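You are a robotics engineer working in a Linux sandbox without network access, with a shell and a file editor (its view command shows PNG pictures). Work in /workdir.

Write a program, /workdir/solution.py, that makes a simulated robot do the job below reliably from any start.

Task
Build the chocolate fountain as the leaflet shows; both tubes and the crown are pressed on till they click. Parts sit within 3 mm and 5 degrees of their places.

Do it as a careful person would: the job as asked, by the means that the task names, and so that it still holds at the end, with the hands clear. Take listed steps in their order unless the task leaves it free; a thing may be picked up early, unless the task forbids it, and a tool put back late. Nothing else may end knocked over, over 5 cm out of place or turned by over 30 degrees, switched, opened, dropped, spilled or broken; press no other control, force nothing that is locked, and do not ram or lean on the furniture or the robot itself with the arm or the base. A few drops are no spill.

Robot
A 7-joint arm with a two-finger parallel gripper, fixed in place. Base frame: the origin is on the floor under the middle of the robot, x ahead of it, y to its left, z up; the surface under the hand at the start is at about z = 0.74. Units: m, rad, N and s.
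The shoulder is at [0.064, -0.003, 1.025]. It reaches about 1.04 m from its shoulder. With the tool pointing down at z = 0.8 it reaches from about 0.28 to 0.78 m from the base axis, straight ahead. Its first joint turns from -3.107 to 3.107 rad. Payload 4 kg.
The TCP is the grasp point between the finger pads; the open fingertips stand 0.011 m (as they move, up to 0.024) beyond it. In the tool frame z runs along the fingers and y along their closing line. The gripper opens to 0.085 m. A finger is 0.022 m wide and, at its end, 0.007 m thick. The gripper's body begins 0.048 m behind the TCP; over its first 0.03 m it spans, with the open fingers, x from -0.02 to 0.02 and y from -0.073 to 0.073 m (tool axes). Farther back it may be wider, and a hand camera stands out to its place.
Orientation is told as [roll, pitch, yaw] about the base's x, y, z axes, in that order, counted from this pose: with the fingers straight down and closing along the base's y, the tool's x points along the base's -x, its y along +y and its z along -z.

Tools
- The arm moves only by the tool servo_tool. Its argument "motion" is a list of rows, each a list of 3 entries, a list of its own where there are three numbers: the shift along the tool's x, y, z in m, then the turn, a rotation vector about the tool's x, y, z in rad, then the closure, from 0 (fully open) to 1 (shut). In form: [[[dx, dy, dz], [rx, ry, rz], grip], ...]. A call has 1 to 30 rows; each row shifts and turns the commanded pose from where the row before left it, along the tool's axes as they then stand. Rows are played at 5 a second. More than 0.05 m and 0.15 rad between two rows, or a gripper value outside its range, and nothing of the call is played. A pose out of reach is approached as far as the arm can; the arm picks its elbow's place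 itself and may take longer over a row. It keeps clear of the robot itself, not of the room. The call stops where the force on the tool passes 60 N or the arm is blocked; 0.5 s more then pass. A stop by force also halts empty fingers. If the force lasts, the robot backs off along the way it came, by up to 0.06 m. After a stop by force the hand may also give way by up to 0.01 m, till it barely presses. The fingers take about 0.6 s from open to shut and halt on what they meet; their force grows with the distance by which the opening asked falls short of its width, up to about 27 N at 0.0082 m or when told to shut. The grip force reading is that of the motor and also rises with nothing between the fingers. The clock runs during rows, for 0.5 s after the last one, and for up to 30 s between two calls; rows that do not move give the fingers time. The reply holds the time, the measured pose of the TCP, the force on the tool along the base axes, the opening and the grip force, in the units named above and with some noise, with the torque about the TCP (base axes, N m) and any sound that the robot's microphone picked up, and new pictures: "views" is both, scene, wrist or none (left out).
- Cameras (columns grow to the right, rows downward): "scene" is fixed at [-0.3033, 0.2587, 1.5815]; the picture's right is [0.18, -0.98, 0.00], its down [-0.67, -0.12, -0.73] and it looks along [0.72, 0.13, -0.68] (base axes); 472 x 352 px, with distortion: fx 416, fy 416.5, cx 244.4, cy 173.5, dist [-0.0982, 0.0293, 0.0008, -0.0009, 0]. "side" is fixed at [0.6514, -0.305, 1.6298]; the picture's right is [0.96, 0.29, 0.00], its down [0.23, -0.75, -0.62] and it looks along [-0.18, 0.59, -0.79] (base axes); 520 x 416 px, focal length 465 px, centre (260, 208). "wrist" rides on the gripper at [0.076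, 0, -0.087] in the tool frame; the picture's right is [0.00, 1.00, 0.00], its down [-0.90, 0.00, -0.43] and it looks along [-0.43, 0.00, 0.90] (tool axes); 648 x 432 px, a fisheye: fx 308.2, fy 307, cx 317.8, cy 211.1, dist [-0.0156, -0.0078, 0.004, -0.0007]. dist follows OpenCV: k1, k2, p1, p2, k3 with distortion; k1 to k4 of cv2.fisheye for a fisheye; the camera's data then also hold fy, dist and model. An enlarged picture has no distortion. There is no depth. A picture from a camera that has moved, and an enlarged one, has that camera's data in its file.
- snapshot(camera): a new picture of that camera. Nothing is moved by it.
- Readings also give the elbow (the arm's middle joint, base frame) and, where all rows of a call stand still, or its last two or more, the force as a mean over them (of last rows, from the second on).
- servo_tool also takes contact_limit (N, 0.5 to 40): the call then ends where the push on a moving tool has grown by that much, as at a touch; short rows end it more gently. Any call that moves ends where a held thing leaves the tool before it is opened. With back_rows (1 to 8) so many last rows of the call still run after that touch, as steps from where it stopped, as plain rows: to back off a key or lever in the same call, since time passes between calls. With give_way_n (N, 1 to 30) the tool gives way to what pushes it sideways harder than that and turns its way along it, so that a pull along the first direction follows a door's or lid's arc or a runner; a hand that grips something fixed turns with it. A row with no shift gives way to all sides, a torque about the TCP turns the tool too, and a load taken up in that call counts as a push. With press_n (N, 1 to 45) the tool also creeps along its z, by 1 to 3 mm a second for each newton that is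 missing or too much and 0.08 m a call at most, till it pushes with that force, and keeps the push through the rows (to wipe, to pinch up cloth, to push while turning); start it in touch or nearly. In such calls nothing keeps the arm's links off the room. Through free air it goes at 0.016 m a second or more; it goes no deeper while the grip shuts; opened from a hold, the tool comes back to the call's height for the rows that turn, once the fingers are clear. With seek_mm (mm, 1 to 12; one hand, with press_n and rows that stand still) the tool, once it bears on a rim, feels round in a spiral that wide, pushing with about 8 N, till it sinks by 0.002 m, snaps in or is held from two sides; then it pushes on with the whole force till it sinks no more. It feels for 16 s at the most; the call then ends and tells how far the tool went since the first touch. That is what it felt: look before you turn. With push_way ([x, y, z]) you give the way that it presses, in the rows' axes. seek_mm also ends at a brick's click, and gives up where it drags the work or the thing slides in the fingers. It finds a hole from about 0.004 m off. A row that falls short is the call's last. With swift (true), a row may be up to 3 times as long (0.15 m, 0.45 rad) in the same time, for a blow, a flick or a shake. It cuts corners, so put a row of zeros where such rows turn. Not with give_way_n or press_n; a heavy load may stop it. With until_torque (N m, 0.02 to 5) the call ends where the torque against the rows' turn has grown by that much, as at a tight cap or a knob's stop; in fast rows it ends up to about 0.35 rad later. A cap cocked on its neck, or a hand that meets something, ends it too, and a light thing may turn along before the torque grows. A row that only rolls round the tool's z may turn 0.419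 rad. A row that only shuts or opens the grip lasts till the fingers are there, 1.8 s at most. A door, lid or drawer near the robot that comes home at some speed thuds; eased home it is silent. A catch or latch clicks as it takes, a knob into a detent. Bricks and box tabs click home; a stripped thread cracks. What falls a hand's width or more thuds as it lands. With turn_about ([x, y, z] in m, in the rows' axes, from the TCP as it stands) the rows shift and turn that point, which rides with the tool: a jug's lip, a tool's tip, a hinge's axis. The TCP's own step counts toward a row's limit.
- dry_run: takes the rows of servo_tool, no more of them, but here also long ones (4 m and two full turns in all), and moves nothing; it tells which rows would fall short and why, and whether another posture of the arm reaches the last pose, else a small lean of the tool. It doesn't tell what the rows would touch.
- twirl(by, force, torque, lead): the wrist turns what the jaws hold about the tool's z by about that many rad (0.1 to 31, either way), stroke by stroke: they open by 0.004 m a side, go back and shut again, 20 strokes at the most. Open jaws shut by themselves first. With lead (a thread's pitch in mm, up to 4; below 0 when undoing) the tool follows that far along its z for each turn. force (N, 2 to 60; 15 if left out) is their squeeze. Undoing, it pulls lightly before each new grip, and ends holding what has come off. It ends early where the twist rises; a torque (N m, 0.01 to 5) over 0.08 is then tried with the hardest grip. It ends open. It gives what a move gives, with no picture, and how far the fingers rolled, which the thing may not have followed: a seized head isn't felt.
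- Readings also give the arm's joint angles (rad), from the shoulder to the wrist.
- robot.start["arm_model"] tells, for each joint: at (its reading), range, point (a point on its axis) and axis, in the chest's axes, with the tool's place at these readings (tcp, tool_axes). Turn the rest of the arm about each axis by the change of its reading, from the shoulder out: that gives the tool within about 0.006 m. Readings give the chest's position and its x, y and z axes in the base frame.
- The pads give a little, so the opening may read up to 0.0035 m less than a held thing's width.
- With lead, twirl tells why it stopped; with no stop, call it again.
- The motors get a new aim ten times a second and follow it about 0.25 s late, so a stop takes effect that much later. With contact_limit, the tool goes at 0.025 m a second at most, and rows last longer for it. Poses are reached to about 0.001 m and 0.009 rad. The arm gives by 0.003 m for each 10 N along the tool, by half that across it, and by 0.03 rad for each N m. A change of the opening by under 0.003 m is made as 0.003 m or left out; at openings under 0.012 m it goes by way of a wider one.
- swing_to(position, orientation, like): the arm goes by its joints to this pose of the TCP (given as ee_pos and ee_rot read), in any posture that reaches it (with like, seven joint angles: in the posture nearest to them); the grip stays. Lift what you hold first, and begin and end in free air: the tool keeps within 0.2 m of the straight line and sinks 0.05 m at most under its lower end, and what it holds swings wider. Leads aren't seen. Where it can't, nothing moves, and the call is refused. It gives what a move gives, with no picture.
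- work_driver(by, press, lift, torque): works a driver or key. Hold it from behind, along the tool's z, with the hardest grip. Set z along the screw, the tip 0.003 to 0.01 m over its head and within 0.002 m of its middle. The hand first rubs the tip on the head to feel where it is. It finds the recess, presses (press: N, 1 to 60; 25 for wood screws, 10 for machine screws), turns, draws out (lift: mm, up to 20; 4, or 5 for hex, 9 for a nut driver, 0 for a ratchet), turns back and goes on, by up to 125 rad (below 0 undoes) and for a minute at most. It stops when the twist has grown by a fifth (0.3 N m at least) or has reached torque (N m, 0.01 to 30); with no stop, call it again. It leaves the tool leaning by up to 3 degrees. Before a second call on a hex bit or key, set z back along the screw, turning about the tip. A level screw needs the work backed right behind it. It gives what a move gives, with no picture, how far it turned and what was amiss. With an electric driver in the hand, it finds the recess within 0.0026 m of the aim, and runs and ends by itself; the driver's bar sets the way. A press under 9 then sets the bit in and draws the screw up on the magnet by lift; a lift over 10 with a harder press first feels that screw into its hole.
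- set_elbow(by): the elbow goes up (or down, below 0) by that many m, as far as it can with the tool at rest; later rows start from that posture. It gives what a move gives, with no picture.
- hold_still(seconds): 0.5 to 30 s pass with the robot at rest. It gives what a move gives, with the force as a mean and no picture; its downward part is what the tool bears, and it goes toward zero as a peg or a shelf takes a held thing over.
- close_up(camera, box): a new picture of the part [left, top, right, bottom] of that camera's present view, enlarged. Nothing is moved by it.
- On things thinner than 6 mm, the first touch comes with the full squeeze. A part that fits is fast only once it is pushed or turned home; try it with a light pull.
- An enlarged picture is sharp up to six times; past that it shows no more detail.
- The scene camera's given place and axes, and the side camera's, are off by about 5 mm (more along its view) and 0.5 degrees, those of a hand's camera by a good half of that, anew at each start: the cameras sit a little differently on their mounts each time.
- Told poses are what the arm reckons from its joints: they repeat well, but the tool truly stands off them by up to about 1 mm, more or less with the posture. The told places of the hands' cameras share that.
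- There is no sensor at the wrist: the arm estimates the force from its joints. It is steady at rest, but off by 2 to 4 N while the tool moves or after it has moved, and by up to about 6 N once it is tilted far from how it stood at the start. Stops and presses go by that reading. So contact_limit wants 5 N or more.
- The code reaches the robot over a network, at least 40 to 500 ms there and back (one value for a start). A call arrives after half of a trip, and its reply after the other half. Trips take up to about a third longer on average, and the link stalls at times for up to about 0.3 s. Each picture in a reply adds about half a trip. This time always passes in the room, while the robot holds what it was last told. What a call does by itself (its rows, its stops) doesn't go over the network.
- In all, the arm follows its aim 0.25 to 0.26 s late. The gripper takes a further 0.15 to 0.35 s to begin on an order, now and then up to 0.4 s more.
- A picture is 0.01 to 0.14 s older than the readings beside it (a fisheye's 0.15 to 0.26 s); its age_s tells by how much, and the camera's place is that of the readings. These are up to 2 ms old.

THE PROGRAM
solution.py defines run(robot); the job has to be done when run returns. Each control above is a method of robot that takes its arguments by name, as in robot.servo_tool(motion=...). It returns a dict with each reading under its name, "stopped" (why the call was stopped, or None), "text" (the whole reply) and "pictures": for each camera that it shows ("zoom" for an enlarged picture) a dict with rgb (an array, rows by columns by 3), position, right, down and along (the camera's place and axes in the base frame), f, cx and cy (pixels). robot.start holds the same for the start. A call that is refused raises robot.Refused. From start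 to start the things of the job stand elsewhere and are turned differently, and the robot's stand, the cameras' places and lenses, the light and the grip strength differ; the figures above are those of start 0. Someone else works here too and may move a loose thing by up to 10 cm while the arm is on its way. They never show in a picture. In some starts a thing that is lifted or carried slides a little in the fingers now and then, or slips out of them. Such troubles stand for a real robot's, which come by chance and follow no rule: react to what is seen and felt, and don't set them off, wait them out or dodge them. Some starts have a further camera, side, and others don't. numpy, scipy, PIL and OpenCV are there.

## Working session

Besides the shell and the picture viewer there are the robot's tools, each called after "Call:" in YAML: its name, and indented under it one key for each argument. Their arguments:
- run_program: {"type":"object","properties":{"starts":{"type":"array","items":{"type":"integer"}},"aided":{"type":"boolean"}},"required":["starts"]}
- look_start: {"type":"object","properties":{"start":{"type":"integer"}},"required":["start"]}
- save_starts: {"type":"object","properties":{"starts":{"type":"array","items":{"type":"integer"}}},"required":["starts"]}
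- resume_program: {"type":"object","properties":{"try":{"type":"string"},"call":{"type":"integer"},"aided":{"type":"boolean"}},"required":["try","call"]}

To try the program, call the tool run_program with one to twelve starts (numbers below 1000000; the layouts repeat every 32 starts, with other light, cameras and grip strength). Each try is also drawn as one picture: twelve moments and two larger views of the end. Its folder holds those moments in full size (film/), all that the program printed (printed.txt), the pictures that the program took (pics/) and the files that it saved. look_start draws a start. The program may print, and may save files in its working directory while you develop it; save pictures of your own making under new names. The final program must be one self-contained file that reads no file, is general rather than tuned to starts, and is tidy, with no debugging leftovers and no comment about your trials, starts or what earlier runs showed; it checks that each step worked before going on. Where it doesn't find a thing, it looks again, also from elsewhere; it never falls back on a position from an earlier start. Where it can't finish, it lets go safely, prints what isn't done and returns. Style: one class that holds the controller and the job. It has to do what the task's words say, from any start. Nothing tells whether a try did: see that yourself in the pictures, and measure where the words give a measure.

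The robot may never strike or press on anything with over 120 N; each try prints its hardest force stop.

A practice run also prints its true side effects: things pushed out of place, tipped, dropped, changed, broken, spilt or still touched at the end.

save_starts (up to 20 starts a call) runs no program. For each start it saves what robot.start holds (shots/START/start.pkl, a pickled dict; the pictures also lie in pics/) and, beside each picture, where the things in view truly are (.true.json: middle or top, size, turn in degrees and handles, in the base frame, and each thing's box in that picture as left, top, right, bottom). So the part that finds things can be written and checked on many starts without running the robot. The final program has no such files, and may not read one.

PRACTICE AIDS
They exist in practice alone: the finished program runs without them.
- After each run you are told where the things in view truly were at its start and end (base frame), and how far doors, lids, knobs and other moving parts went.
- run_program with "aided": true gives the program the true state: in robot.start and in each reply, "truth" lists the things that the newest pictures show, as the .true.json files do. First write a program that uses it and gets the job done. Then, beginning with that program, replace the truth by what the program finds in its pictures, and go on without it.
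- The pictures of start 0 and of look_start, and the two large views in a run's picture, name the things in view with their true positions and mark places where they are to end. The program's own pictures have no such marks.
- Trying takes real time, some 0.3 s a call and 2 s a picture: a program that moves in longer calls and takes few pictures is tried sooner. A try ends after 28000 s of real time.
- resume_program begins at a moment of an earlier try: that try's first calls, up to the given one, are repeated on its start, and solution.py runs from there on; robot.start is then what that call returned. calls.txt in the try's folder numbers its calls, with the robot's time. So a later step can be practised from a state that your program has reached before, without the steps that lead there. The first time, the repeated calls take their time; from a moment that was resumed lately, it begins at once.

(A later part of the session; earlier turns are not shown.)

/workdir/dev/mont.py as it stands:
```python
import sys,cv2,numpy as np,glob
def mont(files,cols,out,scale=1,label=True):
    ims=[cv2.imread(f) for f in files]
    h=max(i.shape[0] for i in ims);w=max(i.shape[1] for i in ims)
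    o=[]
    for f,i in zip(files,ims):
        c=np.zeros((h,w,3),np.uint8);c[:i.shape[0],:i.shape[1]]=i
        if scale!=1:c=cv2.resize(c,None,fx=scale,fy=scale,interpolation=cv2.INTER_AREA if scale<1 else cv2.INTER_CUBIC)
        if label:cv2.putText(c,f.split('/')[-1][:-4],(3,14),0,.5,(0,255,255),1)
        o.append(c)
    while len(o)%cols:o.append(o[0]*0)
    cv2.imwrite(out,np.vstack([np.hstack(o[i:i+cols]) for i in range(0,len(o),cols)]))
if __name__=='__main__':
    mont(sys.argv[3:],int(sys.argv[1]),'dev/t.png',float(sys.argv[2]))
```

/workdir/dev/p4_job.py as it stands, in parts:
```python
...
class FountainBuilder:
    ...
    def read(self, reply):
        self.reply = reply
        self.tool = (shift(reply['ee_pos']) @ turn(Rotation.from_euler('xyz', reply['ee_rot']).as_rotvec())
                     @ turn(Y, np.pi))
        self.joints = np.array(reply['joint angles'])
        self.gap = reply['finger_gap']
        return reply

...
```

Call:
run_program:
  starts: [1036,1037,1038,1039,1040,1041,1042,1043,1044,1045]

```text
start 1036: the program ran to its end; ended at 852 s after 484 calls; force stops 0; side effects: none; picture: runs/038_start1036/film.png
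truly, at the start (base frame, m): fountain base middle [0.433, 0.398, 0.789], turned -48.0 degrees; steel basin middle [0.275, 0.523, 0.754], turned 29.0 degrees; white auger middle [0.196, 0.698, 0.814], turned -27.0 degrees; large tier middle [0.569, 0.295, 0.757], turned -52.0 degrees; medium tier middle [0.762, 0.269, 0.756], turned 43.0 degrees; small tier middle [0.524, 0.106, 0.754], turned 44.0 degrees; long tube middle [0.741, 0.059, 0.76], turned -64.0 degrees; stepped tube middle [0.621, 0.165, 0.76], turned -7.0 degrees; steel crown middle [0.458, 0.219, 0.752], turned -42.0 degrees
truly, at the end (base frame, m): fountain base middle [0.433, 0.398, 0.789], turned -48.0 degrees; steel basin middle [0.434, 0.399, 0.816], turned 8.0 degrees; white auger middle [0.433, 0.399, 0.888], turned -48.0 degrees; large tier middle [0.433, 0.399, 0.859], turned -52.0 degrees; medium tier middle [0.434, 0.4, 0.895], turned 43.0 degrees; small tier middle [0.434, 0.399, 0.928], turned 85.0 degrees; long tube middle [0.434, 0.399, 0.855], turned -71.0 degrees; stepped tube middle [0.434, 0.399, 0.927], turned 164.0 degrees; steel crown middle [0.434, 0.399, 0.964], turned -23.0 degrees; fountain leaflet middle [0.459, 0.737, 0.873], turned -48.0 degrees
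Mishap: the long tube slipped out of the fingers.
Mishap: the large tier slipped out of the fingers.
Mishap: the crown sits askew in the fingers.
Mishap: the crown sits askew in the fingers.
The fountain is built.

start 1037: the program ran to its end; ended at 631 s after 430 calls; force stops 0; side effects: none; picture: runs/038_start1037/film.png
truly, at the start (base frame, m): fountain base middle [0.45, 0.416, 0.789], turned -52.0 degrees; steel basin middle [0.292, 0.566, 0.754], turned -47.0 degrees; white auger middle [0.191, 0.679, 0.814], turned -34.0 degrees; large tier middle [0.637, 0.361, 0.757], turned -51.0 degrees; medium tier middle [0.754, 0.237, 0.756], turned 50.0 degrees; small tier middle [0.592, 0.198, 0.754], turned -30.0 degrees; long tube middle [0.363, 0.294, 0.76], turned 94.0 degrees; stepped tube middle [0.681, 0.12, 0.76], turned -74.0 degrees; steel crown middle [0.179, 0.48, 0.752], turned -47.0 degrees
truly, at the end (base frame, m): fountain base middle [0.501, 0.476, 0.789], turned -49.0 degrees; steel basin middle [0.501, 0.476, 0.816], turned -67.0 degrees; white auger middle [0.501, 0.476, 0.888], turned -49.0 degrees; large tier middle [0.502, 0.476, 0.859], turned -43.0 degrees; medium tier middle [0.502, 0.477, 0.895], turned 73.0 degrees; small tier middle [0.501, 0.477, 0.928], turned 4.0 degrees; long tube middle [0.501, 0.476, 0.855], turned 179.0 degrees; stepped tube middle [0.501, 0.476, 0.927], turned 160.0 degrees; steel crown middle [0.501, 0.476, 0.964], turned -115.0 degrees; fountain leaflet middle [0.503, 0.803, 0.873], turned -34.0 degrees
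Mishap: the base is no longer where it was.
The fountain is built.

start 1038: the program ran to its end; ended at 662 s after 430 calls; force stops 0; side effects: none; picture: runs/038_start1038/film.png
truly, at the start (base frame, m): fountain base middle [0.399, 0.316, 0.789], turned -34.0 degrees; steel basin middle [0.255, 0.453, 0.754], turned -47.0 degrees; white auger middle [0.095, 0.537, 0.814], turned -71.0 degrees; large tier middle [0.575, 0.235, 0.757], turned -120.0 degrees; medium tier middle [0.791, 0.142, 0.756], turned 75.0 degrees; small tier middle [0.471, 0.061, 0.754], turned -40.0 degrees; long tube middle [0.715, -0.018, 0.76], turned 28.0 degrees; stepped tube middle [0.629, 0.06, 0.76], turned 165.0 degrees; steel crown middle [0.279, 0.223, 0.752], turned 127.0 degrees; auger stand middle [0.095, 0.537, 0.752], turned -71.0 degrees
truly, at the end (base frame, m): fountain base middle [0.399, 0.316, 0.789], turned -34.0 degrees; steel basin middle [0.399, 0.316, 0.816], turned -76.0 degrees; white auger middle [0.399, 0.316, 0.888], turned -123.0 degrees; large tier middle [0.398, 0.316, 0.859], turned -102.0 degrees; medium tier middle [0.399, 0.316, 0.895], turned 81.0 degrees; small tier middle [0.399, 0.316, 0.928], turned -3.0 degrees; long tube middle [0.399, 0.316, 0.855], turned -63.0 degrees; stepped tube middle [0.399, 0.316, 0.927], turned -67.0 degrees; steel crown middle [0.399, 0.316, 0.964], turned 92.0 degrees; fountain leaflet middle [0.432, 0.635, 0.873], turned -31.0 degrees
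Mishap: the basin is no longer where it was.
The fountain is built.

start 1039: the program ran to its end; ended at 533 s after 402 calls; force stops 0; side effects: none; picture: runs/038_start1039/film.png
truly, at the start (base frame, m): fountain base middle [0.575, 0.017, 0.789], turned -98.0 degrees; steel basin middle [0.583, 0.203, 0.754], turned -91.0 degrees; white auger middle [0.573, 0.42, 0.814], turned -79.0 degrees; large tier middle [0.63, -0.145, 0.757], turned -90.0 degrees; medium tier middle [0.701, -0.321, 0.756], turned -107.0 degrees; small tier middle [0.427, -0.058, 0.754], turned 18.0 degrees; long tube middle [0.738, -0.027, 0.76], turned -94.0 degrees; stepped tube middle [0.496, -0.168, 0.76], turned 93.0 degrees; steel crown middle [0.439, 0.098, 0.752], turned 150.0 degrees
truly, at the end (base frame, m): fountain base middle [0.575, 0.017, 0.789], turned -98.0 degrees; steel basin middle [0.576, 0.016, 0.816], turned -110.0 degrees; white auger middle [0.576, 0.017, 0.888], turned -97.0 degrees; large tier middle [0.576, 0.017, 0.859], turned -83.0 degrees; medium tier middle [0.575, 0.016, 0.895], turned -99.0 degrees; small tier middle [0.576, 0.017, 0.928], turned 26.0 degrees; long tube middle [0.576, 0.016, 0.855], turned -113.0 degrees; stepped tube middle [0.576, 0.016, 0.927], turned -105.0 degrees; steel crown middle [0.576, 0.016, 0.964], turned 141.0 degrees
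The fountain is built.

start 1040: the program ran to its end; ended at 591 s after 406 calls; force stops 0; side effects: none; picture: runs/038_start1040/film.png
truly, at the start (base frame, m): fountain base middle [0.355, 0.583, 0.789], turned 133.0 degrees; steel basin middle [0.161, 0.467, 0.754], turned 44.0 degrees; white auger middle [0.106, 0.612, 0.814], turned -48.0 degrees; large tier middle [0.414, 0.376, 0.757], turned -120.0 degrees; medium tier middle [0.584, 0.233, 0.756], turned -48.0 degrees; small tier middle [0.424, 0.164, 0.754], turned 49.0 degrees; long tube middle [0.712, 0.073, 0.76], turned 83.0 degrees; stepped tube middle [0.668, 0.305, 0.76], turned -124.0 degrees; steel crown middle [0.3, 0.302, 0.752], turned 130.0 degrees; auger stand middle [0.106, 0.612, 0.752], turned -48.0 degrees
truly, at the end (base frame, m): fountain base middle [0.355, 0.583, 0.789], turned 133.0 degrees; steel basin middle [0.355, 0.583, 0.816], turned 30.0 degrees; white auger middle [0.355, 0.583, 0.888], turned -49.0 degrees; large tier middle [0.355, 0.583, 0.859], turned -137.0 degrees; medium tier middle [0.355, 0.583, 0.895], turned 5.0 degrees; small tier middle [0.355, 0.584, 0.928], turned 151.0 degrees; long tube middle [0.355, 0.583, 0.855], turned 172.0 degrees; stepped tube middle [0.355, 0.583, 0.927], turned -60.0 degrees; steel crown middle [0.355, 0.583, 0.964], turned 82.0 degrees; fountain leaflet middle [0.466, 0.838, 0.873], turned -40.0 degrees; auger stand middle [0.106, 0.612, 0.752], turned -48.0 degrees
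Mishap: the basin is no longer where it was.
The fountain is built.

start 1041: the program ran to its end; ended at 744 s after 462 calls; force stops 0; side effects: none; picture: runs/038_start1041/film.png
truly, at the start (base frame, m): fountain base middle [0.566, 0.387, 0.789], turned -145.0 degrees; steel basin middle [0.414, 0.517, 0.754], turned -42.0 degrees; white auger middle [0.262, 0.654, 0.814], turned -48.0 degrees; large tier middle [0.699, 0.275, 0.757], turned -46.0 degrees; medium tier middle [0.869, 0.229, 0.756], turned -177.0 degrees; small tier middle [0.764, -0.04, 0.754], turned -47.0 degrees; long tube middle [0.402, 0.303, 0.76], turned 61.0 degrees; stepped tube middle [0.54, 0.153, 0.76], turned -99.0 degrees; steel crown middle [0.195, 0.514, 0.752], turned 119.0 degrees
truly, at the end (base frame, m): fountain base middle [0.566, 0.387, 0.789], turned -145.0 degrees; steel basin middle [0.566, 0.387, 0.816], turned -63.0 degrees; white auger middle [0.566, 0.388, 0.888], turned -55.0 degrees; large tier middle [0.566, 0.386, 0.859], turned -38.0 degrees; medium tier middle [0.566, 0.386, 0.895], turned -122.0 degrees; small tier middle [0.566, 0.387, 0.928], turned -11.0 degrees; long tube middle [0.566, 0.387, 0.855], turned 147.0 degrees; stepped tube middle [0.566, 0.387, 0.927], turned -115.0 degrees; steel crown middle [0.566, 0.387, 0.964], turned 75.0 degrees; fountain leaflet middle [0.618, 0.716, 0.873], turned -51.0 degrees
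Mishap: the long tube did not click.
Mishap: the large tier is no longer where it was.
The fountain is built.

start 1042: the program ran to its end; ended at 566 s after 374 calls; force stops 0; side effects: none; picture: runs/038_start1042/film.png
truly, at the start (base frame, m): fountain base middle [0.326, 0.219, 0.789], turned -146.0 degrees; steel basin middle [0.28, 0.455, 0.754], turned -41.0 degrees; white auger middle [0.119, 0.551, 0.814], turned -30.0 degrees; large tier middle [0.519, 0.139, 0.757], turned -34.0 degrees; medium tier middle [0.718, 0.339, 0.756], turned -150.0 degrees; small tier middle [0.561, -0.025, 0.754], turned 141.0 degrees; long tube middle [0.449, 0.341, 0.76], turned -6.0 degrees; stepped tube middle [0.734, 0.111, 0.76], turned -132.0 degrees; steel crown middle [0.171, 0.335, 0.752], turned -3.0 degrees
truly, at the end (base frame, m): fountain base middle [0.389, 0.228, 0.789], turned -149.0 degrees; steel basin middle [0.389, 0.229, 0.816], turned -72.0 degrees; white auger middle [0.389, 0.228, 0.888], turned -58.0 degrees; large tier middle [0.389, 0.229, 0.859], turned -24.0 degrees; medium tier middle [0.389, 0.228, 0.895], turned -109.0 degrees; small tier middle [0.389, 0.229, 0.928], turned 171.0 degrees; long tube middle [0.389, 0.229, 0.855], turned -122.0 degrees; stepped tube middle [0.389, 0.229, 0.927], turned -70.0 degrees; steel crown middle [0.389, 0.229, 0.964], turned -43.0 degrees
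Mishap: the base is no longer where it was.
The fountain is built.

start 1043: the program ran to its end; ended at 627 s after 384 calls; force stops 0; side effects: none; picture: runs/038_start1043/film.png
truly, at the start (base frame, m): fountain base middle [0.557, 0.452, 0.789], turned 29.0 degrees; steel basin middle [0.383, 0.567, 0.754], turned -53.0 degrees; white auger middle [0.229, 0.641, 0.814], turned -51.0 degrees; large tier middle [0.748, 0.37, 0.757], turned -38.0 degrees; medium tier middle [0.887, 0.269, 0.756], turned 100.0 degrees; small tier middle [0.528, 0.228, 0.754], turned 136.0 degrees; long tube middle [0.665, 0.248, 0.76], turned 13.0 degrees; stepped tube middle [0.747, 0.142, 0.76], turned 9.0 degrees; steel crown middle [0.463, 0.305, 0.752], turned 135.0 degrees
truly, at the end (base frame, m): fountain base middle [0.557, 0.452, 0.789], turned 29.0 degrees; steel basin middle [0.557, 0.452, 0.816], turned -72.0 degrees; white auger middle [0.557, 0.452, 0.888], turned -62.0 degrees; large tier middle [0.557, 0.452, 0.859], turned -28.0 degrees; medium tier middle [0.557, 0.452, 0.895], turned 148.0 degrees; small tier middle [0.557, 0.452, 0.928], turned 176.0 degrees; long tube middle [0.557, 0.452, 0.855], turned -72.0 degrees; stepped tube middle [0.557, 0.452, 0.927], turned -80.0 degrees; steel crown middle [0.557, 0.452, 0.964], turned 104.0 degrees
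The fountain is built.

start 1044: the program ran to its end; ended at 652 s after 407 calls; force stops 0; side effects: none; picture: runs/038_start1044/film.png
truly, at the start (base frame, m): fountain base middle [0.532, 0.414, 0.789], turned -53.0 degrees; steel basin middle [0.344, 0.527, 0.754], turned -35.0 degrees; white auger middle [0.178, 0.61, 0.814], turned -51.0 degrees; large tier middle [0.669, 0.32, 0.757], turned 137.0 degrees; medium tier middle [0.721, 0.144, 0.756], turned 111.0 degrees; small tier middle [0.424, 0.282, 0.754], turned -15.0 degrees; long tube middle [0.842, 0.285, 0.76], turned -172.0 degrees; stepped tube middle [0.608, 0.071, 0.76], turned -62.0 degrees; steel crown middle [0.538, 0.196, 0.752], turned 126.0 degrees
truly, at the end (base frame, m): fountain base middle [0.585, 0.456, 0.789], turned -56.0 degrees; steel basin middle [0.585, 0.455, 0.816], turned -56.0 degrees; white auger middle [0.585, 0.455, 0.888], turned -56.0 degrees; large tier middle [0.586, 0.455, 0.859], turned 141.0 degrees; medium tier middle [0.586, 0.455, 0.895], turned 124.0 degrees; small tier middle [0.585, 0.455, 0.928], turned -60.0 degrees; long tube middle [0.585, 0.455, 0.855], turned -64.0 degrees; stepped tube middle [0.585, 0.455, 0.927], turned 152.0 degrees; steel crown middle [0.585, 0.455, 0.964], turned 110.0 degrees; fountain leaflet middle [0.537, 0.776, 0.873], turned -49.0 degrees
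Mishap: the base is no longer where it was.
The fountain is built.

start 1045: the program ran to its end; ended at 536 s after 373 calls; force stops 0; side effects: none; picture: runs/038_start1045/film.png
truly, at the start (base frame, m): fountain base middle [0.511, 0.393, 0.789], turned -38.0 degrees; steel basin middle [0.342, 0.528, 0.754], turned -46.0 degrees; white auger middle [0.119, 0.569, 0.814], turned -65.0 degrees; large tier middle [0.754, 0.278, 0.757], turned -108.0 degrees; medium tier middle [0.556, 0.102, 0.756], turned -38.0 degrees; small tier middle [0.471, 0.235, 0.754], turned -133.0 degrees; long tube middle [0.711, -0.037, 0.76], turned 85.0 degrees; stepped tube middle [0.816, 0.078, 0.76], turned -176.0 degrees; steel crown middle [0.358, 0.33, 0.752], turned 4.0 degrees; auger stand middle [0.119, 0.569, 0.752], turned -65.0 degrees
truly, at the end (base frame, m): fountain base middle [0.511, 0.393, 0.789], turned -38.0 degrees; steel basin middle [0.511, 0.393, 0.816], turned -65.0 degrees; white auger middle [0.511, 0.393, 0.888], turned -127.0 degrees; large tier middle [0.511, 0.393, 0.859], turned -96.0 degrees; medium tier middle [0.51, 0.393, 0.895], turned -27.0 degrees; small tier middle [0.511, 0.393, 0.928], turned -122.0 degrees; long tube middle [0.511, 0.393, 0.855], turned 151.0 degrees; stepped tube middle [0.511, 0.393, 0.927], turned -65.0 degrees; steel crown middle [0.511, 0.393, 0.964], turned 35.0 degrees; fountain leaflet middle [0.514, 0.716, 0.873], turned -50.0 degrees
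The fountain is built.
```

Call:
run_program:
  starts: [1046,1047,1048,1049,1050,1051,1052,1053,1054,1055]

```text
start 1046: the program ran to its end; ended at 555 s after 371 calls; force stops 0; side effects: none; picture: runs/039_start1046/film.png
truly, at the start (base frame, m): fountain base middle [0.444, 0.345, 0.789], turned 50.0 degrees; steel basin middle [0.394, 0.588, 0.754], turned -37.0 degrees; white auger middle [0.169, 0.611, 0.814], turned -56.0 degrees; large tier middle [0.586, 0.486, 0.757], turned -65.0 degrees; medium tier middle [0.719, 0.157, 0.756], turned 86.0 degrees; small tier middle [0.577, 0.24, 0.754], turned 138.0 degrees; long tube middle [0.693, 0.335, 0.76], turned 146.0 degrees; stepped tube middle [0.512, 0.13, 0.76], turned -116.0 degrees; steel crown middle [0.3, 0.442, 0.752], turned -57.0 degrees; auger stand middle [0.169, 0.611, 0.752], turned -56.0 degrees
truly, at the end (base frame, m): fountain base middle [0.444, 0.345, 0.789], turned 50.0 degrees; steel basin middle [0.445, 0.345, 0.816], turned -57.0 degrees; white auger middle [0.444, 0.345, 0.888], turned -129.0 degrees; large tier middle [0.445, 0.345, 0.859], turned -45.0 degrees; medium tier middle [0.445, 0.345, 0.895], turned 116.0 degrees; small tier middle [0.444, 0.345, 0.928], turned 157.0 degrees; long tube middle [0.445, 0.345, 0.855], turned 149.0 degrees; stepped tube middle [0.445, 0.345, 0.927], turned -57.0 degrees; steel crown middle [0.445, 0.345, 0.964], turned -77.0 degrees
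The fountain is built.

start 1047: the program ran to its end; ended at 615 s after 411 calls; force stops 0; side effects: none; picture: runs/039_start1047/film.png
truly, at the start (base frame, m): fountain base middle [0.316, 0.413, 0.789], turned -40.0 degrees; steel basin middle [0.186, 0.544, 0.754], turned -46.0 degrees; white auger middle [-0.006, 0.503, 0.814], turned -76.0 degrees; large tier middle [0.441, 0.308, 0.757], turned -42.0 degrees; medium tier middle [0.647, 0.131, 0.756], turned 38.0 degrees; small tier middle [0.525, 0.022, 0.754], turned -124.0 degrees; long tube middle [0.573, 0.222, 0.76], turned 21.0 degrees; stepped tube middle [0.65, 0.393, 0.76], turned 27.0 degrees; steel crown middle [0.183, 0.319, 0.752], turned -24.0 degrees; auger stand middle [-0.006, 0.503, 0.752], turned -76.0 degrees
truly, at the end (base frame, m): fountain base middle [0.316, 0.413, 0.789], turned -40.0 degrees; steel basin middle [0.317, 0.413, 0.816], turned -68.0 degrees; white auger middle [0.317, 0.413, 0.888], turned -130.0 degrees; large tier middle [0.317, 0.413, 0.859], turned -42.0 degrees; medium tier middle [0.317, 0.413, 0.895], turned 78.0 degrees; small tier middle [0.317, 0.414, 0.928], turned -64.0 degrees; long tube middle [0.317, 0.413, 0.855], turned -58.0 degrees; stepped tube middle [0.317, 0.413, 0.927], turned 166.0 degrees; steel crown middle [0.317, 0.413, 0.964], turned -45.0 degrees; fountain leaflet middle [0.321, 0.775, 0.873], turned -63.0 degrees
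Mishap: the basin is no longer where it was.
The fountain is built.

start 1048: the program ran to its end; ended at 644 s after 436 calls; force stops 0; side effects: none; picture: runs/039_start1048/film.png
truly, at the start (base frame, m): fountain base middle [0.329, 0.462, 0.789], turned -43.0 degrees; steel basin middle [0.183, 0.591, 0.754], turned -38.0 degrees; white auger middle [0.053, 0.699, 0.814], turned -32.0 degrees; large tier middle [0.567, 0.402, 0.757], turned -99.0 degrees; medium tier middle [0.685, 0.209, 0.756], turned -35.0 degrees; small tier middle [0.342, 0.222, 0.754], turned 156.0 degrees; long tube middle [0.568, 0.136, 0.76], turned 0.0 degrees; stepped tube middle [0.471, 0.197, 0.76], turned 174.0 degrees; steel crown middle [0.023, 0.539, 0.752], turned -132.0 degrees
truly, at the end (base frame, m): fountain base middle [0.329, 0.462, 0.789], turned -43.0 degrees; steel basin middle [0.329, 0.463, 0.816], turned -58.0 degrees; white auger middle [0.329, 0.462, 0.888], turned -44.0 degrees; large tier middle [0.33, 0.463, 0.859], turned -83.0 degrees; medium tier middle [0.329, 0.462, 0.895], turned -3.0 degrees; small tier middle [0.329, 0.462, 0.928], turned 164.0 degrees; long tube middle [0.329, 0.463, 0.855], turned -52.0 degrees; stepped tube middle [0.329, 0.463, 0.927], turned -77.0 degrees; steel crown middle [0.329, 0.463, 0.964], turned -168.0 degrees; fountain leaflet middle [0.356, 0.798, 0.873], turned -38.0 degrees
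Mishap: the basin slipped out of the fingers.
Mishap: the stepped tube slipped out of the fingers.
The fountain is built.

start 1049: the program ran to its end; ended at 592 s after 378 calls; force stops 0; side effects: none; picture: runs/039_start1049/film.png
truly, at the start (base frame, m): fountain base middle [0.479, 0.475, 0.789], turned -47.0 degrees; steel basin middle [0.356, 0.614, 0.754], turned -42.0 degrees; white auger middle [0.179, 0.649, 0.814], turned -48.0 degrees; large tier middle [0.68, 0.42, 0.757], turned -163.0 degrees; medium tier middle [0.783, 0.287, 0.756], turned -151.0 degrees; small tier middle [0.398, 0.317, 0.754], turned 3.0 degrees; long tube middle [0.53, 0.188, 0.76], turned -3.0 degrees; stepped tube middle [0.594, 0.292, 0.76], turned 38.0 degrees; steel crown middle [0.222, 0.545, 0.752], turned -15.0 degrees; auger stand middle [0.179, 0.649, 0.752], turned -48.0 degrees
truly, at the end (base frame, m): fountain base middle [0.479, 0.475, 0.789], turned -47.0 degrees; steel basin middle [0.479, 0.475, 0.816], turned -52.0 degrees; white auger middle [0.479, 0.476, 0.888], turned -47.0 degrees; large tier middle [0.479, 0.476, 0.859], turned -130.0 degrees; medium tier middle [0.479, 0.475, 0.895], turned -106.0 degrees; small tier middle [0.479, 0.475, 0.928], turned 6.0 degrees; long tube middle [0.479, 0.475, 0.855], turned -66.0 degrees; stepped tube middle [0.479, 0.475, 0.927], turned 31.0 degrees; steel crown middle [0.479, 0.475, 0.964], turned -41.0 degrees; fountain leaflet middle [0.538, 0.81, 0.873], turned -33.0 degrees
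The fountain is built.

start 1050: the program ran to its end; ended at 550 s after 410 calls; force stops 0; side effects: none; picture: runs/039_start1050/film.png
truly, at the start (base frame, m): fountain base middle [0.506, 0.4, 0.789], turned -46.0 degrees; steel basin middle [0.382, 0.555, 0.754], turned -54.0 degrees; white auger middle [0.196, 0.587, 0.814], turned -56.0 degrees; large tier middle [0.649, 0.257, 0.757], turned 43.0 degrees; medium tier middle [0.606, 0.103, 0.756], turned 130.0 degrees; small tier middle [0.833, 0.324, 0.754], turned -148.0 degrees; long tube middle [0.882, 0.142, 0.76], turned 84.0 degrees; stepped tube middle [0.428, 0.252, 0.76], turned -60.0 degrees; steel crown middle [0.331, 0.34, 0.752], turned -174.0 degrees
truly, at the end (base frame, m): fountain base middle [0.585, 0.451, 0.789], turned -48.0 degrees; steel basin middle [0.585, 0.451, 0.816], turned -73.0 degrees; white auger middle [0.585, 0.45, 0.888], turned -49.0 degrees; large tier middle [0.585, 0.452, 0.859], turned 45.0 degrees; medium tier middle [0.585, 0.451, 0.895], turned -180.0 degrees; small tier middle [0.586, 0.451, 0.928], turned -126.0 degrees; long tube middle [0.585, 0.451, 0.855], turned 132.0 degrees; stepped tube middle [0.585, 0.451, 0.927], turned 151.0 degrees; steel crown middle [0.585, 0.451, 0.964], turned 128.0 degrees
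Mishap: the base is no longer where it was.
The fountain is built.

start 1051: the program ran to its end; ended at 655 s after 455 calls; force stops 0; side effects: none; picture: runs/039_start1051/film.png
truly, at the start (base frame, m): fountain base middle [0.401, 0.317, 0.789], turned -52.0 degrees; steel basin middle [0.255, 0.451, 0.754], turned -42.0 degrees; white auger middle [0.16, 0.563, 0.814], turned -37.0 degrees; large tier middle [0.574, 0.202, 0.757], turned -104.0 degrees; medium tier middle [0.621, -0.109, 0.756], turned -88.0 degrees; small tier middle [0.219, 0.253, 0.754], turned 76.0 degrees; long tube middle [0.407, 0.119, 0.76], turned -165.0 degrees; stepped tube middle [0.494, 0.061, 0.76], turned 176.0 degrees; steel crown middle [0.067, 0.487, 0.752], turned -81.0 degrees; auger stand middle [0.16, 0.563, 0.752], turned -37.0 degrees; fountain leaflet middle [0.432, 0.7, 0.873], turned -62.0 degrees
truly, at the end (base frame, m): fountain base middle [0.401, 0.317, 0.789], turned -52.0 degrees; steel basin middle [0.401, 0.317, 0.816], turned -71.0 degrees; white auger middle [0.401, 0.317, 0.888], turned -50.0 degrees; large tier middle [0.401, 0.318, 0.859], turned -86.0 degrees; medium tier middle [0.401, 0.318, 0.895], turned -31.0 degrees; small tier middle [0.401, 0.317, 0.928], turned 139.0 degrees; long tube middle [0.401, 0.317, 0.855], turned -66.0 degrees; stepped tube middle [0.401, 0.317, 0.927], turned -80.0 degrees; steel crown middle [0.401, 0.317, 0.964], turned -133.0 degrees
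Mishap: the small tier slipped out of the fingers.
The fountain is built.

start 1052: the program ran to its end; ended at 591 s after 402 calls; force stops 0; side effects: none; picture: runs/039_start1052/film.png
truly, at the start (base frame, m): fountain base middle [0.319, 0.385, 0.789], turned -42.0 degrees; steel basin middle [0.174, 0.508, 0.754], turned -49.0 degrees; white auger middle [0.025, 0.616, 0.814], turned -50.0 degrees; large tier middle [0.504, 0.321, 0.757], turned 134.0 degrees; medium tier middle [0.658, 0.193, 0.756], turned -159.0 degrees; small tier middle [0.307, 0.151, 0.754], turned 162.0 degrees; long tube middle [0.406, 0.23, 0.76], turned -33.0 degrees; stepped tube middle [0.522, 0.151, 0.76], turned 70.0 degrees; steel crown middle [0.13, 0.34, 0.752], turned -101.0 degrees; fountain leaflet middle [0.348, 0.704, 0.873], turned -40.0 degrees; auger stand middle [0.025, 0.616, 0.752], turned -50.0 degrees
truly, at the end (base frame, m): fountain base middle [0.319, 0.385, 0.789], turned -42.0 degrees; steel basin middle [0.319, 0.386, 0.816], turned -69.0 degrees; white auger middle [0.319, 0.386, 0.888], turned -41.0 degrees; large tier middle [0.319, 0.386, 0.859], turned 153.0 degrees; medium tier middle [0.319, 0.386, 0.895], turned -110.0 degrees; small tier middle [0.32, 0.385, 0.928], turned 134.0 degrees; long tube middle [0.319, 0.386, 0.855], turned -61.0 degrees; stepped tube middle [0.319, 0.386, 0.927], turned -51.0 degrees; steel crown middle [0.319, 0.386, 0.964], turned -123.0 degrees; fountain leaflet middle [0.348, 0.704, 0.873], turned -40.0 degrees
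The fountain is built.

start 1053: the program ran to its end; ended at 536 s after 377 calls; force stops 0; side effects: none; picture: runs/039_start1053/film.png
truly, at the start (base frame, m): fountain base middle [0.455, 0.372, 0.789], turned -45.0 degrees; steel basin middle [0.304, 0.501, 0.754], turned -50.0 degrees; white auger middle [0.157, 0.597, 0.814], turned -45.0 degrees; large tier middle [0.658, 0.311, 0.757], turned 141.0 degrees; medium tier middle [0.847, 0.254, 0.756], turned 14.0 degrees; small tier middle [0.567, 0.127, 0.754], turned -129.0 degrees; long tube middle [0.344, 0.278, 0.76], turned 102.0 degrees; stepped tube middle [0.744, 0.027, 0.76], turned -145.0 degrees; steel crown middle [0.46, 0.168, 0.752], turned 46.0 degrees
truly, at the end (base frame, m): fountain base middle [0.455, 0.372, 0.789], turned -45.0 degrees; steel basin middle [0.455, 0.372, 0.816], turned -68.0 degrees; white auger middle [0.455, 0.372, 0.888], turned -45.0 degrees; large tier middle [0.455, 0.372, 0.859], turned 176.0 degrees; medium tier middle [0.455, 0.372, 0.895], turned 0.0 degrees; small tier middle [0.455, 0.372, 0.928], turned -92.0 degrees; long tube middle [0.455, 0.372, 0.855], turned -74.0 degrees; stepped tube middle [0.455, 0.372, 0.927], turned -69.0 degrees; steel crown middle [0.455, 0.372, 0.964], turned 71.0 degrees
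The fountain is built.

start 1054: the program ran to its end; ended at 712 s after 422 calls; force stops 0; side effects: none; picture: runs/039_start1054/film.png
truly, at the start (base frame, m): fountain base middle [0.432, 0.314, 0.789], turned -41.0 degrees; steel basin middle [0.228, 0.421, 0.754], turned -133.0 degrees; white auger middle [0.086, 0.514, 0.814], turned -71.0 degrees; large tier middle [0.548, 0.202, 0.757], turned -45.0 degrees; medium tier middle [0.74, 0.14, 0.756], turned 15.0 degrees; small tier middle [0.325, 0.159, 0.754], turned -102.0 degrees; long tube middle [0.479, 0.045, 0.76], turned 9.0 degrees; stepped tube middle [0.599, -0.029, 0.76], turned 16.0 degrees; steel crown middle [0.434, 0.123, 0.752], turned 16.0 degrees
truly, at the end (base frame, m): fountain base middle [0.432, 0.314, 0.789], turned -41.0 degrees; steel basin middle [0.431, 0.314, 0.816], turned -158.0 degrees; white auger middle [0.432, 0.315, 0.888], turned -131.0 degrees; large tier middle [0.431, 0.314, 0.859], turned -26.0 degrees; medium tier middle [0.432, 0.315, 0.895], turned 23.0 degrees; small tier middle [0.431, 0.315, 0.928], turned -127.0 degrees; long tube middle [0.431, 0.314, 0.855], turned -80.0 degrees; stepped tube middle [0.431, 0.314, 0.927], turned -126.0 degrees; steel crown middle [0.431, 0.314, 0.964], turned 32.0 degrees
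Mishap: the stepped tube slipped out of the fingers.
Mishap: the medium tier slipped out of the fingers.
The fountain is built.

start 1055: the program ran to its end; ended at 607 s after 403 calls; force stops 0; side effects: none; picture: runs/039_start1055/film.png
truly, at the start (base frame, m): fountain base middle [0.502, 0.09, 0.789], turned -92.0 degrees; steel basin middle [0.532, 0.278, 0.754], turned -85.0 degrees; white auger middle [0.572, 0.47, 0.814], turned -58.0 degrees; large tier middle [0.637, -0.106, 0.757], turned -177.0 degrees; medium tier middle [0.516, -0.254, 0.756], turned 7.0 degrees; small tier middle [0.405, -0.08, 0.754], turned 180.0 degrees; long tube middle [0.369, -0.187, 0.76], turned 3.0 degrees; stepped tube middle [0.354, -0.266, 0.76], turned 137.0 degrees; steel crown middle [0.362, 0.067, 0.752], turned -25.0 degrees
truly, at the end (base frame, m): fountain base middle [0.502, 0.09, 0.789], turned -92.0 degrees; steel basin middle [0.502, 0.09, 0.816], turned -105.0 degrees; white auger middle [0.502, 0.09, 0.888], turned -91.0 degrees; large tier middle [0.501, 0.09, 0.859], turned -168.0 degrees; medium tier middle [0.502, 0.09, 0.895], turned 45.0 degrees; small tier middle [0.502, 0.09, 0.928], turned -162.0 degrees; long tube middle [0.502, 0.09, 0.855], turned -71.0 degrees; stepped tube middle [0.502, 0.09, 0.927], turned -115.0 degrees; steel crown middle [0.502, 0.09, 0.964], turned -56.0 degrees
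Mishap: the long tube is no longer where it was.
The fountain is built.
```

```bash
cd /workdir; ls runs/038_start1036/pics/*.png | wc -l; ls runs/038_start1036/pics/*.png | tail -16 | xargs -n1 basename | tr '\n' ' '; tail -62 runs/038_start1036/calls.txt | awk '{printf "%s:%s:%s ",$1,$2,substr($4,1,5)}'; python dev/mont.py 5 0.36 $(ls runs/038_start1036/pics/*zoom*.png | tail -15)
```

```text
129
465_zoom.png 466_zoom.png 469_zoom.png 474_zoom.png 475_zoom.png 478_zoom.png 484_zoom.png 492_wrist.png 497_zoom.png 499_zoom.png 506_zoom.png 509_zoom.png 514_zoom.png 515_zoom.png 518_zoom.png 536_zoom.png 423:756.3:close 424:757.3:close 425:759.3:servo 426:761.8:servo 427:762.3:close 428:764.9:servo 429:766.4:swing 430:769.6:swing 431:771.4:swing 432:772.8:hold_ 433:773.2:close 434:776.8:servo 435:779.6:servo 436:781.1:hold_ 437:783.2:servo 438:786.1:servo 439:788.2:swing 440:789.7:hold_ 441:790.1:snaps 442:792.7:swing 443:794.1:hold_ 444:795.8:servo 445:796.3:close 446:799.5:servo 447:799.9:close 448:802.7:servo 449:803.9:servo 450:805.0:servo 451:806.1:servo 452:807.2:servo 453:808.4:servo 454:808.8:close 455:811.2:servo 456:813.5:servo 457:813.9:close 458:815.9:swing 459:819.1:swing 460:820.8:swing 461:822.3:hold_ 462:822.8:close 463:823.8:close 464:825.3:servo 465:827.6:servo 466:828.1:close 467:830.1:servo 468:831.2:servo 469:832.4:servo 470:833.5:servo 471:834.6:servo 472:835.8:servo 473:836.9:servo 474:838.0:servo 475:839.1:servo 476:840.2:servo 477:841.4:servo 478:842.5:servo 479:843.6:servo 480:844.9:servo 481:847.0:servo 482:850.0:servo 483:850.4:close 484:852.0:servo 
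```

View /workdir/dev/t.png

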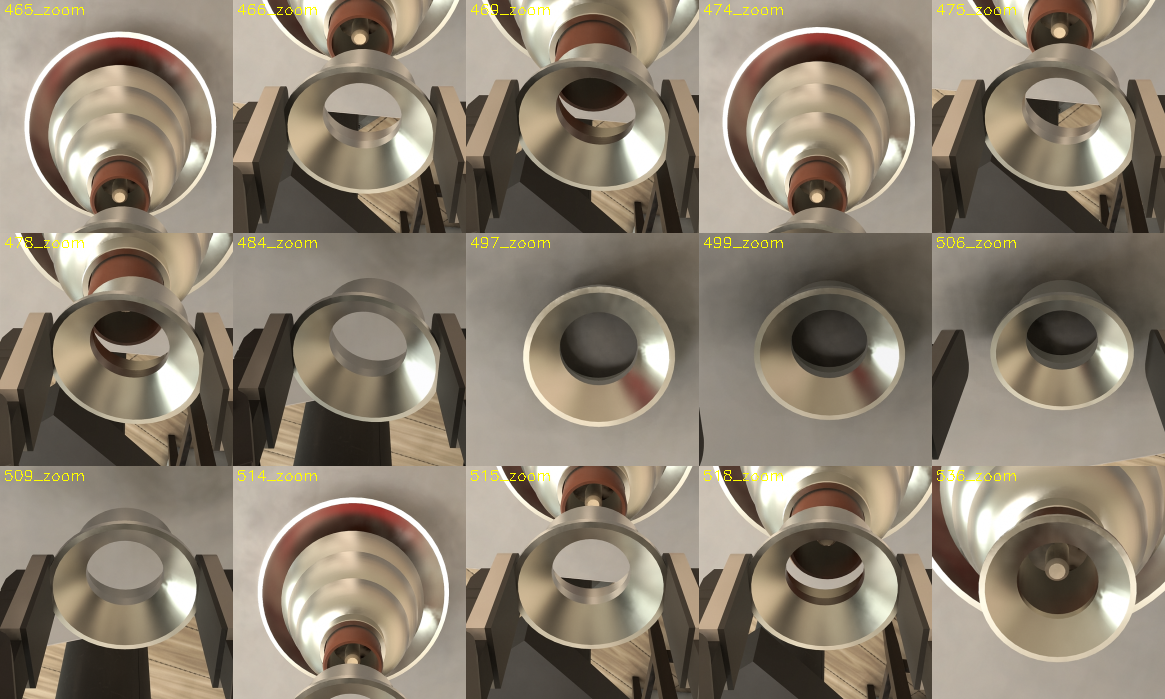

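```bash
cd /workdir && cat dev/drop.py; grep -h "LANDED" runs/0[0-3]*/log.txt | head -3; for f in runs/0*/log.txt; do grep -B400 "LANDED" $f 2>/dev/null | grep "^>add\|LANDED" | awk '/^>add/{p=$2" "$3} /LANDED/{print p, $NF}'; done | sed 's/)//' | awk '{t=$NF; k=(t<8)?"upright":(t>172)?"inverted":(t>65&&t<115)?"side":"tilted"; $NF=""; c[$0" "k]++} END{for(x in c) print x, c[x]}' | sort
```

```text
# ---- DEV drops
class Dropper(Dev):
    WHICH=None; STOP=None
    def __init__(s,robot):
        Dev.__init__(s,robot); s.rng=np.random.default_rng(int(abs(robot.start['ee_pos'][0]*1e4+robot.start['pictures']['wrist']['f']*1e3))); s.done=set(); s.armed=False
    def fall(s,way=0*Z):
        _log('    FORCED DROP',s.held.name,np.round(middle(s.held,s.tool@s.grip)*1e3),_ang(s.tool@s.grip),np.round(way*1e3))
        c=float(np.clip(1-(s.gap+0.012)/0.085,0,1)); d=(way@s.tool[:3,:3]).tolist(); s.armed=False
        s.robot.servo_tool(motion=[[d,[0,0,0],1.0]]*1+[[d,[0,0,0],c]]*3+[[[0,0,0],[0,0,0],c]]*3)
        s.robot.servo_tool(motion=[[[0,0,0],[0,0,0],1.0]]*4)
        s.robot.snapshot(camera='scene'); t=s.robot.truth.get(_N.get(s.held.name,s.held.name))
        _log('    LANDED',t and (t['name'],t['centre'],t['tilt'],t['n']-s.robot.n))
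        s.pause()
    def take(s,part,*plan):
        Dev.take(s,part,*plan)
        if part.name not in s.done and (s.WHICH is None or part in s.WHICH):
            s.done.add(part.name)
            if s.rng.random()<0.35: s.fall()
            else: s.armed=True
    def swing(s,target,joints):
        if s.armed and s.held:
            way=target[:3,3]-s.tool[:3,3]; share=min(s.rng.uniform(0.0,0.10)/max(norm(way),1e-3),0.6)
            q=s.joints+(joints-s.joints)*share
            Dev.swing(s,s.forward(q),q)
            way=s.forward(q+(joints-q)*0.2)[:3,3]-s.forward(q)[:3,3]; way[2]=max(way[2],0)
            s.fall(way/max(norm(way),1e-4)*s.rng.uniform(0.005,0.025))
        Dev.swing(s,target,joints)
    def add(s,part):
        if part is s.STOP: raise SystemError('stop')
        Dev.add(s,part)
def run(robot):
    b=Dropper(_Proxy(robot)); t0=_time.process_time()
    try: b.build()
    except SystemError: print('reached stop')
    except Exception:
        _log(_tb.format_exc()); print(_tb.format_exc()[-300:])
    _log('END t %.0f calls %d cpu %.0f'%(b.reply['t'],b.robot.n,_time.process_time()-t0))
    LANDED ('white auger', [0.133, 0.605, 0.814], 0, 0)
    LANDED ('white auger', [0.197, 0.758, 0.776], 89, 0)
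    LANDED ('white auger', [0.274, 0.629, 0.759], 81, 0)
auger  upright 23
basin  inverted 1
basin  side 1
basin  tilted 1
basin  upright 43
crown  upright 21
large tier  inverted 4
large tier  side 3
large tier  upright 15
long tube  upright 16
medium tier  upright 14
small tier  upright 13
stepped tube  upright 25
```

```bash
cd /workdir && python - <<'E'
import glob,re,collections
c=collections.Counter()
for f in sorted(glob.glob('runs/0*/log.txt')):
    for m in re.finditer(r"LANDED \('([^']+)', \[([^\]]+)\], (\d+), (-?\d+)\)",open(f).read()):
        t=int(m[3]); k='upright' if t<8 else 'inverted' if t>150 else 'side' if 65<t<115 else 'tilted'
        c[m[1],k]+=1
        if 'tier' in m[1] or 'basin' in m[1]:
            if k!='upright': print(f,m[1],m[2],t)
for k in sorted(c): print(k,c[k])
E
```

```text
('large tier', 'upright') 15
('long tube', 'side') 15
('long tube', 'tilted') 1
('medium tier', 'upright') 14
('small tier', 'upright') 13
('steel basin', 'upright') 18
('steel crown', 'inverted') 4
('steel crown', 'side') 4
('steel crown', 'upright') 13
('stepped tube', 'side') 25
('white auger', 'side') 6
('white auger', 'tilted') 1
('white auger', 'upright') 16
```

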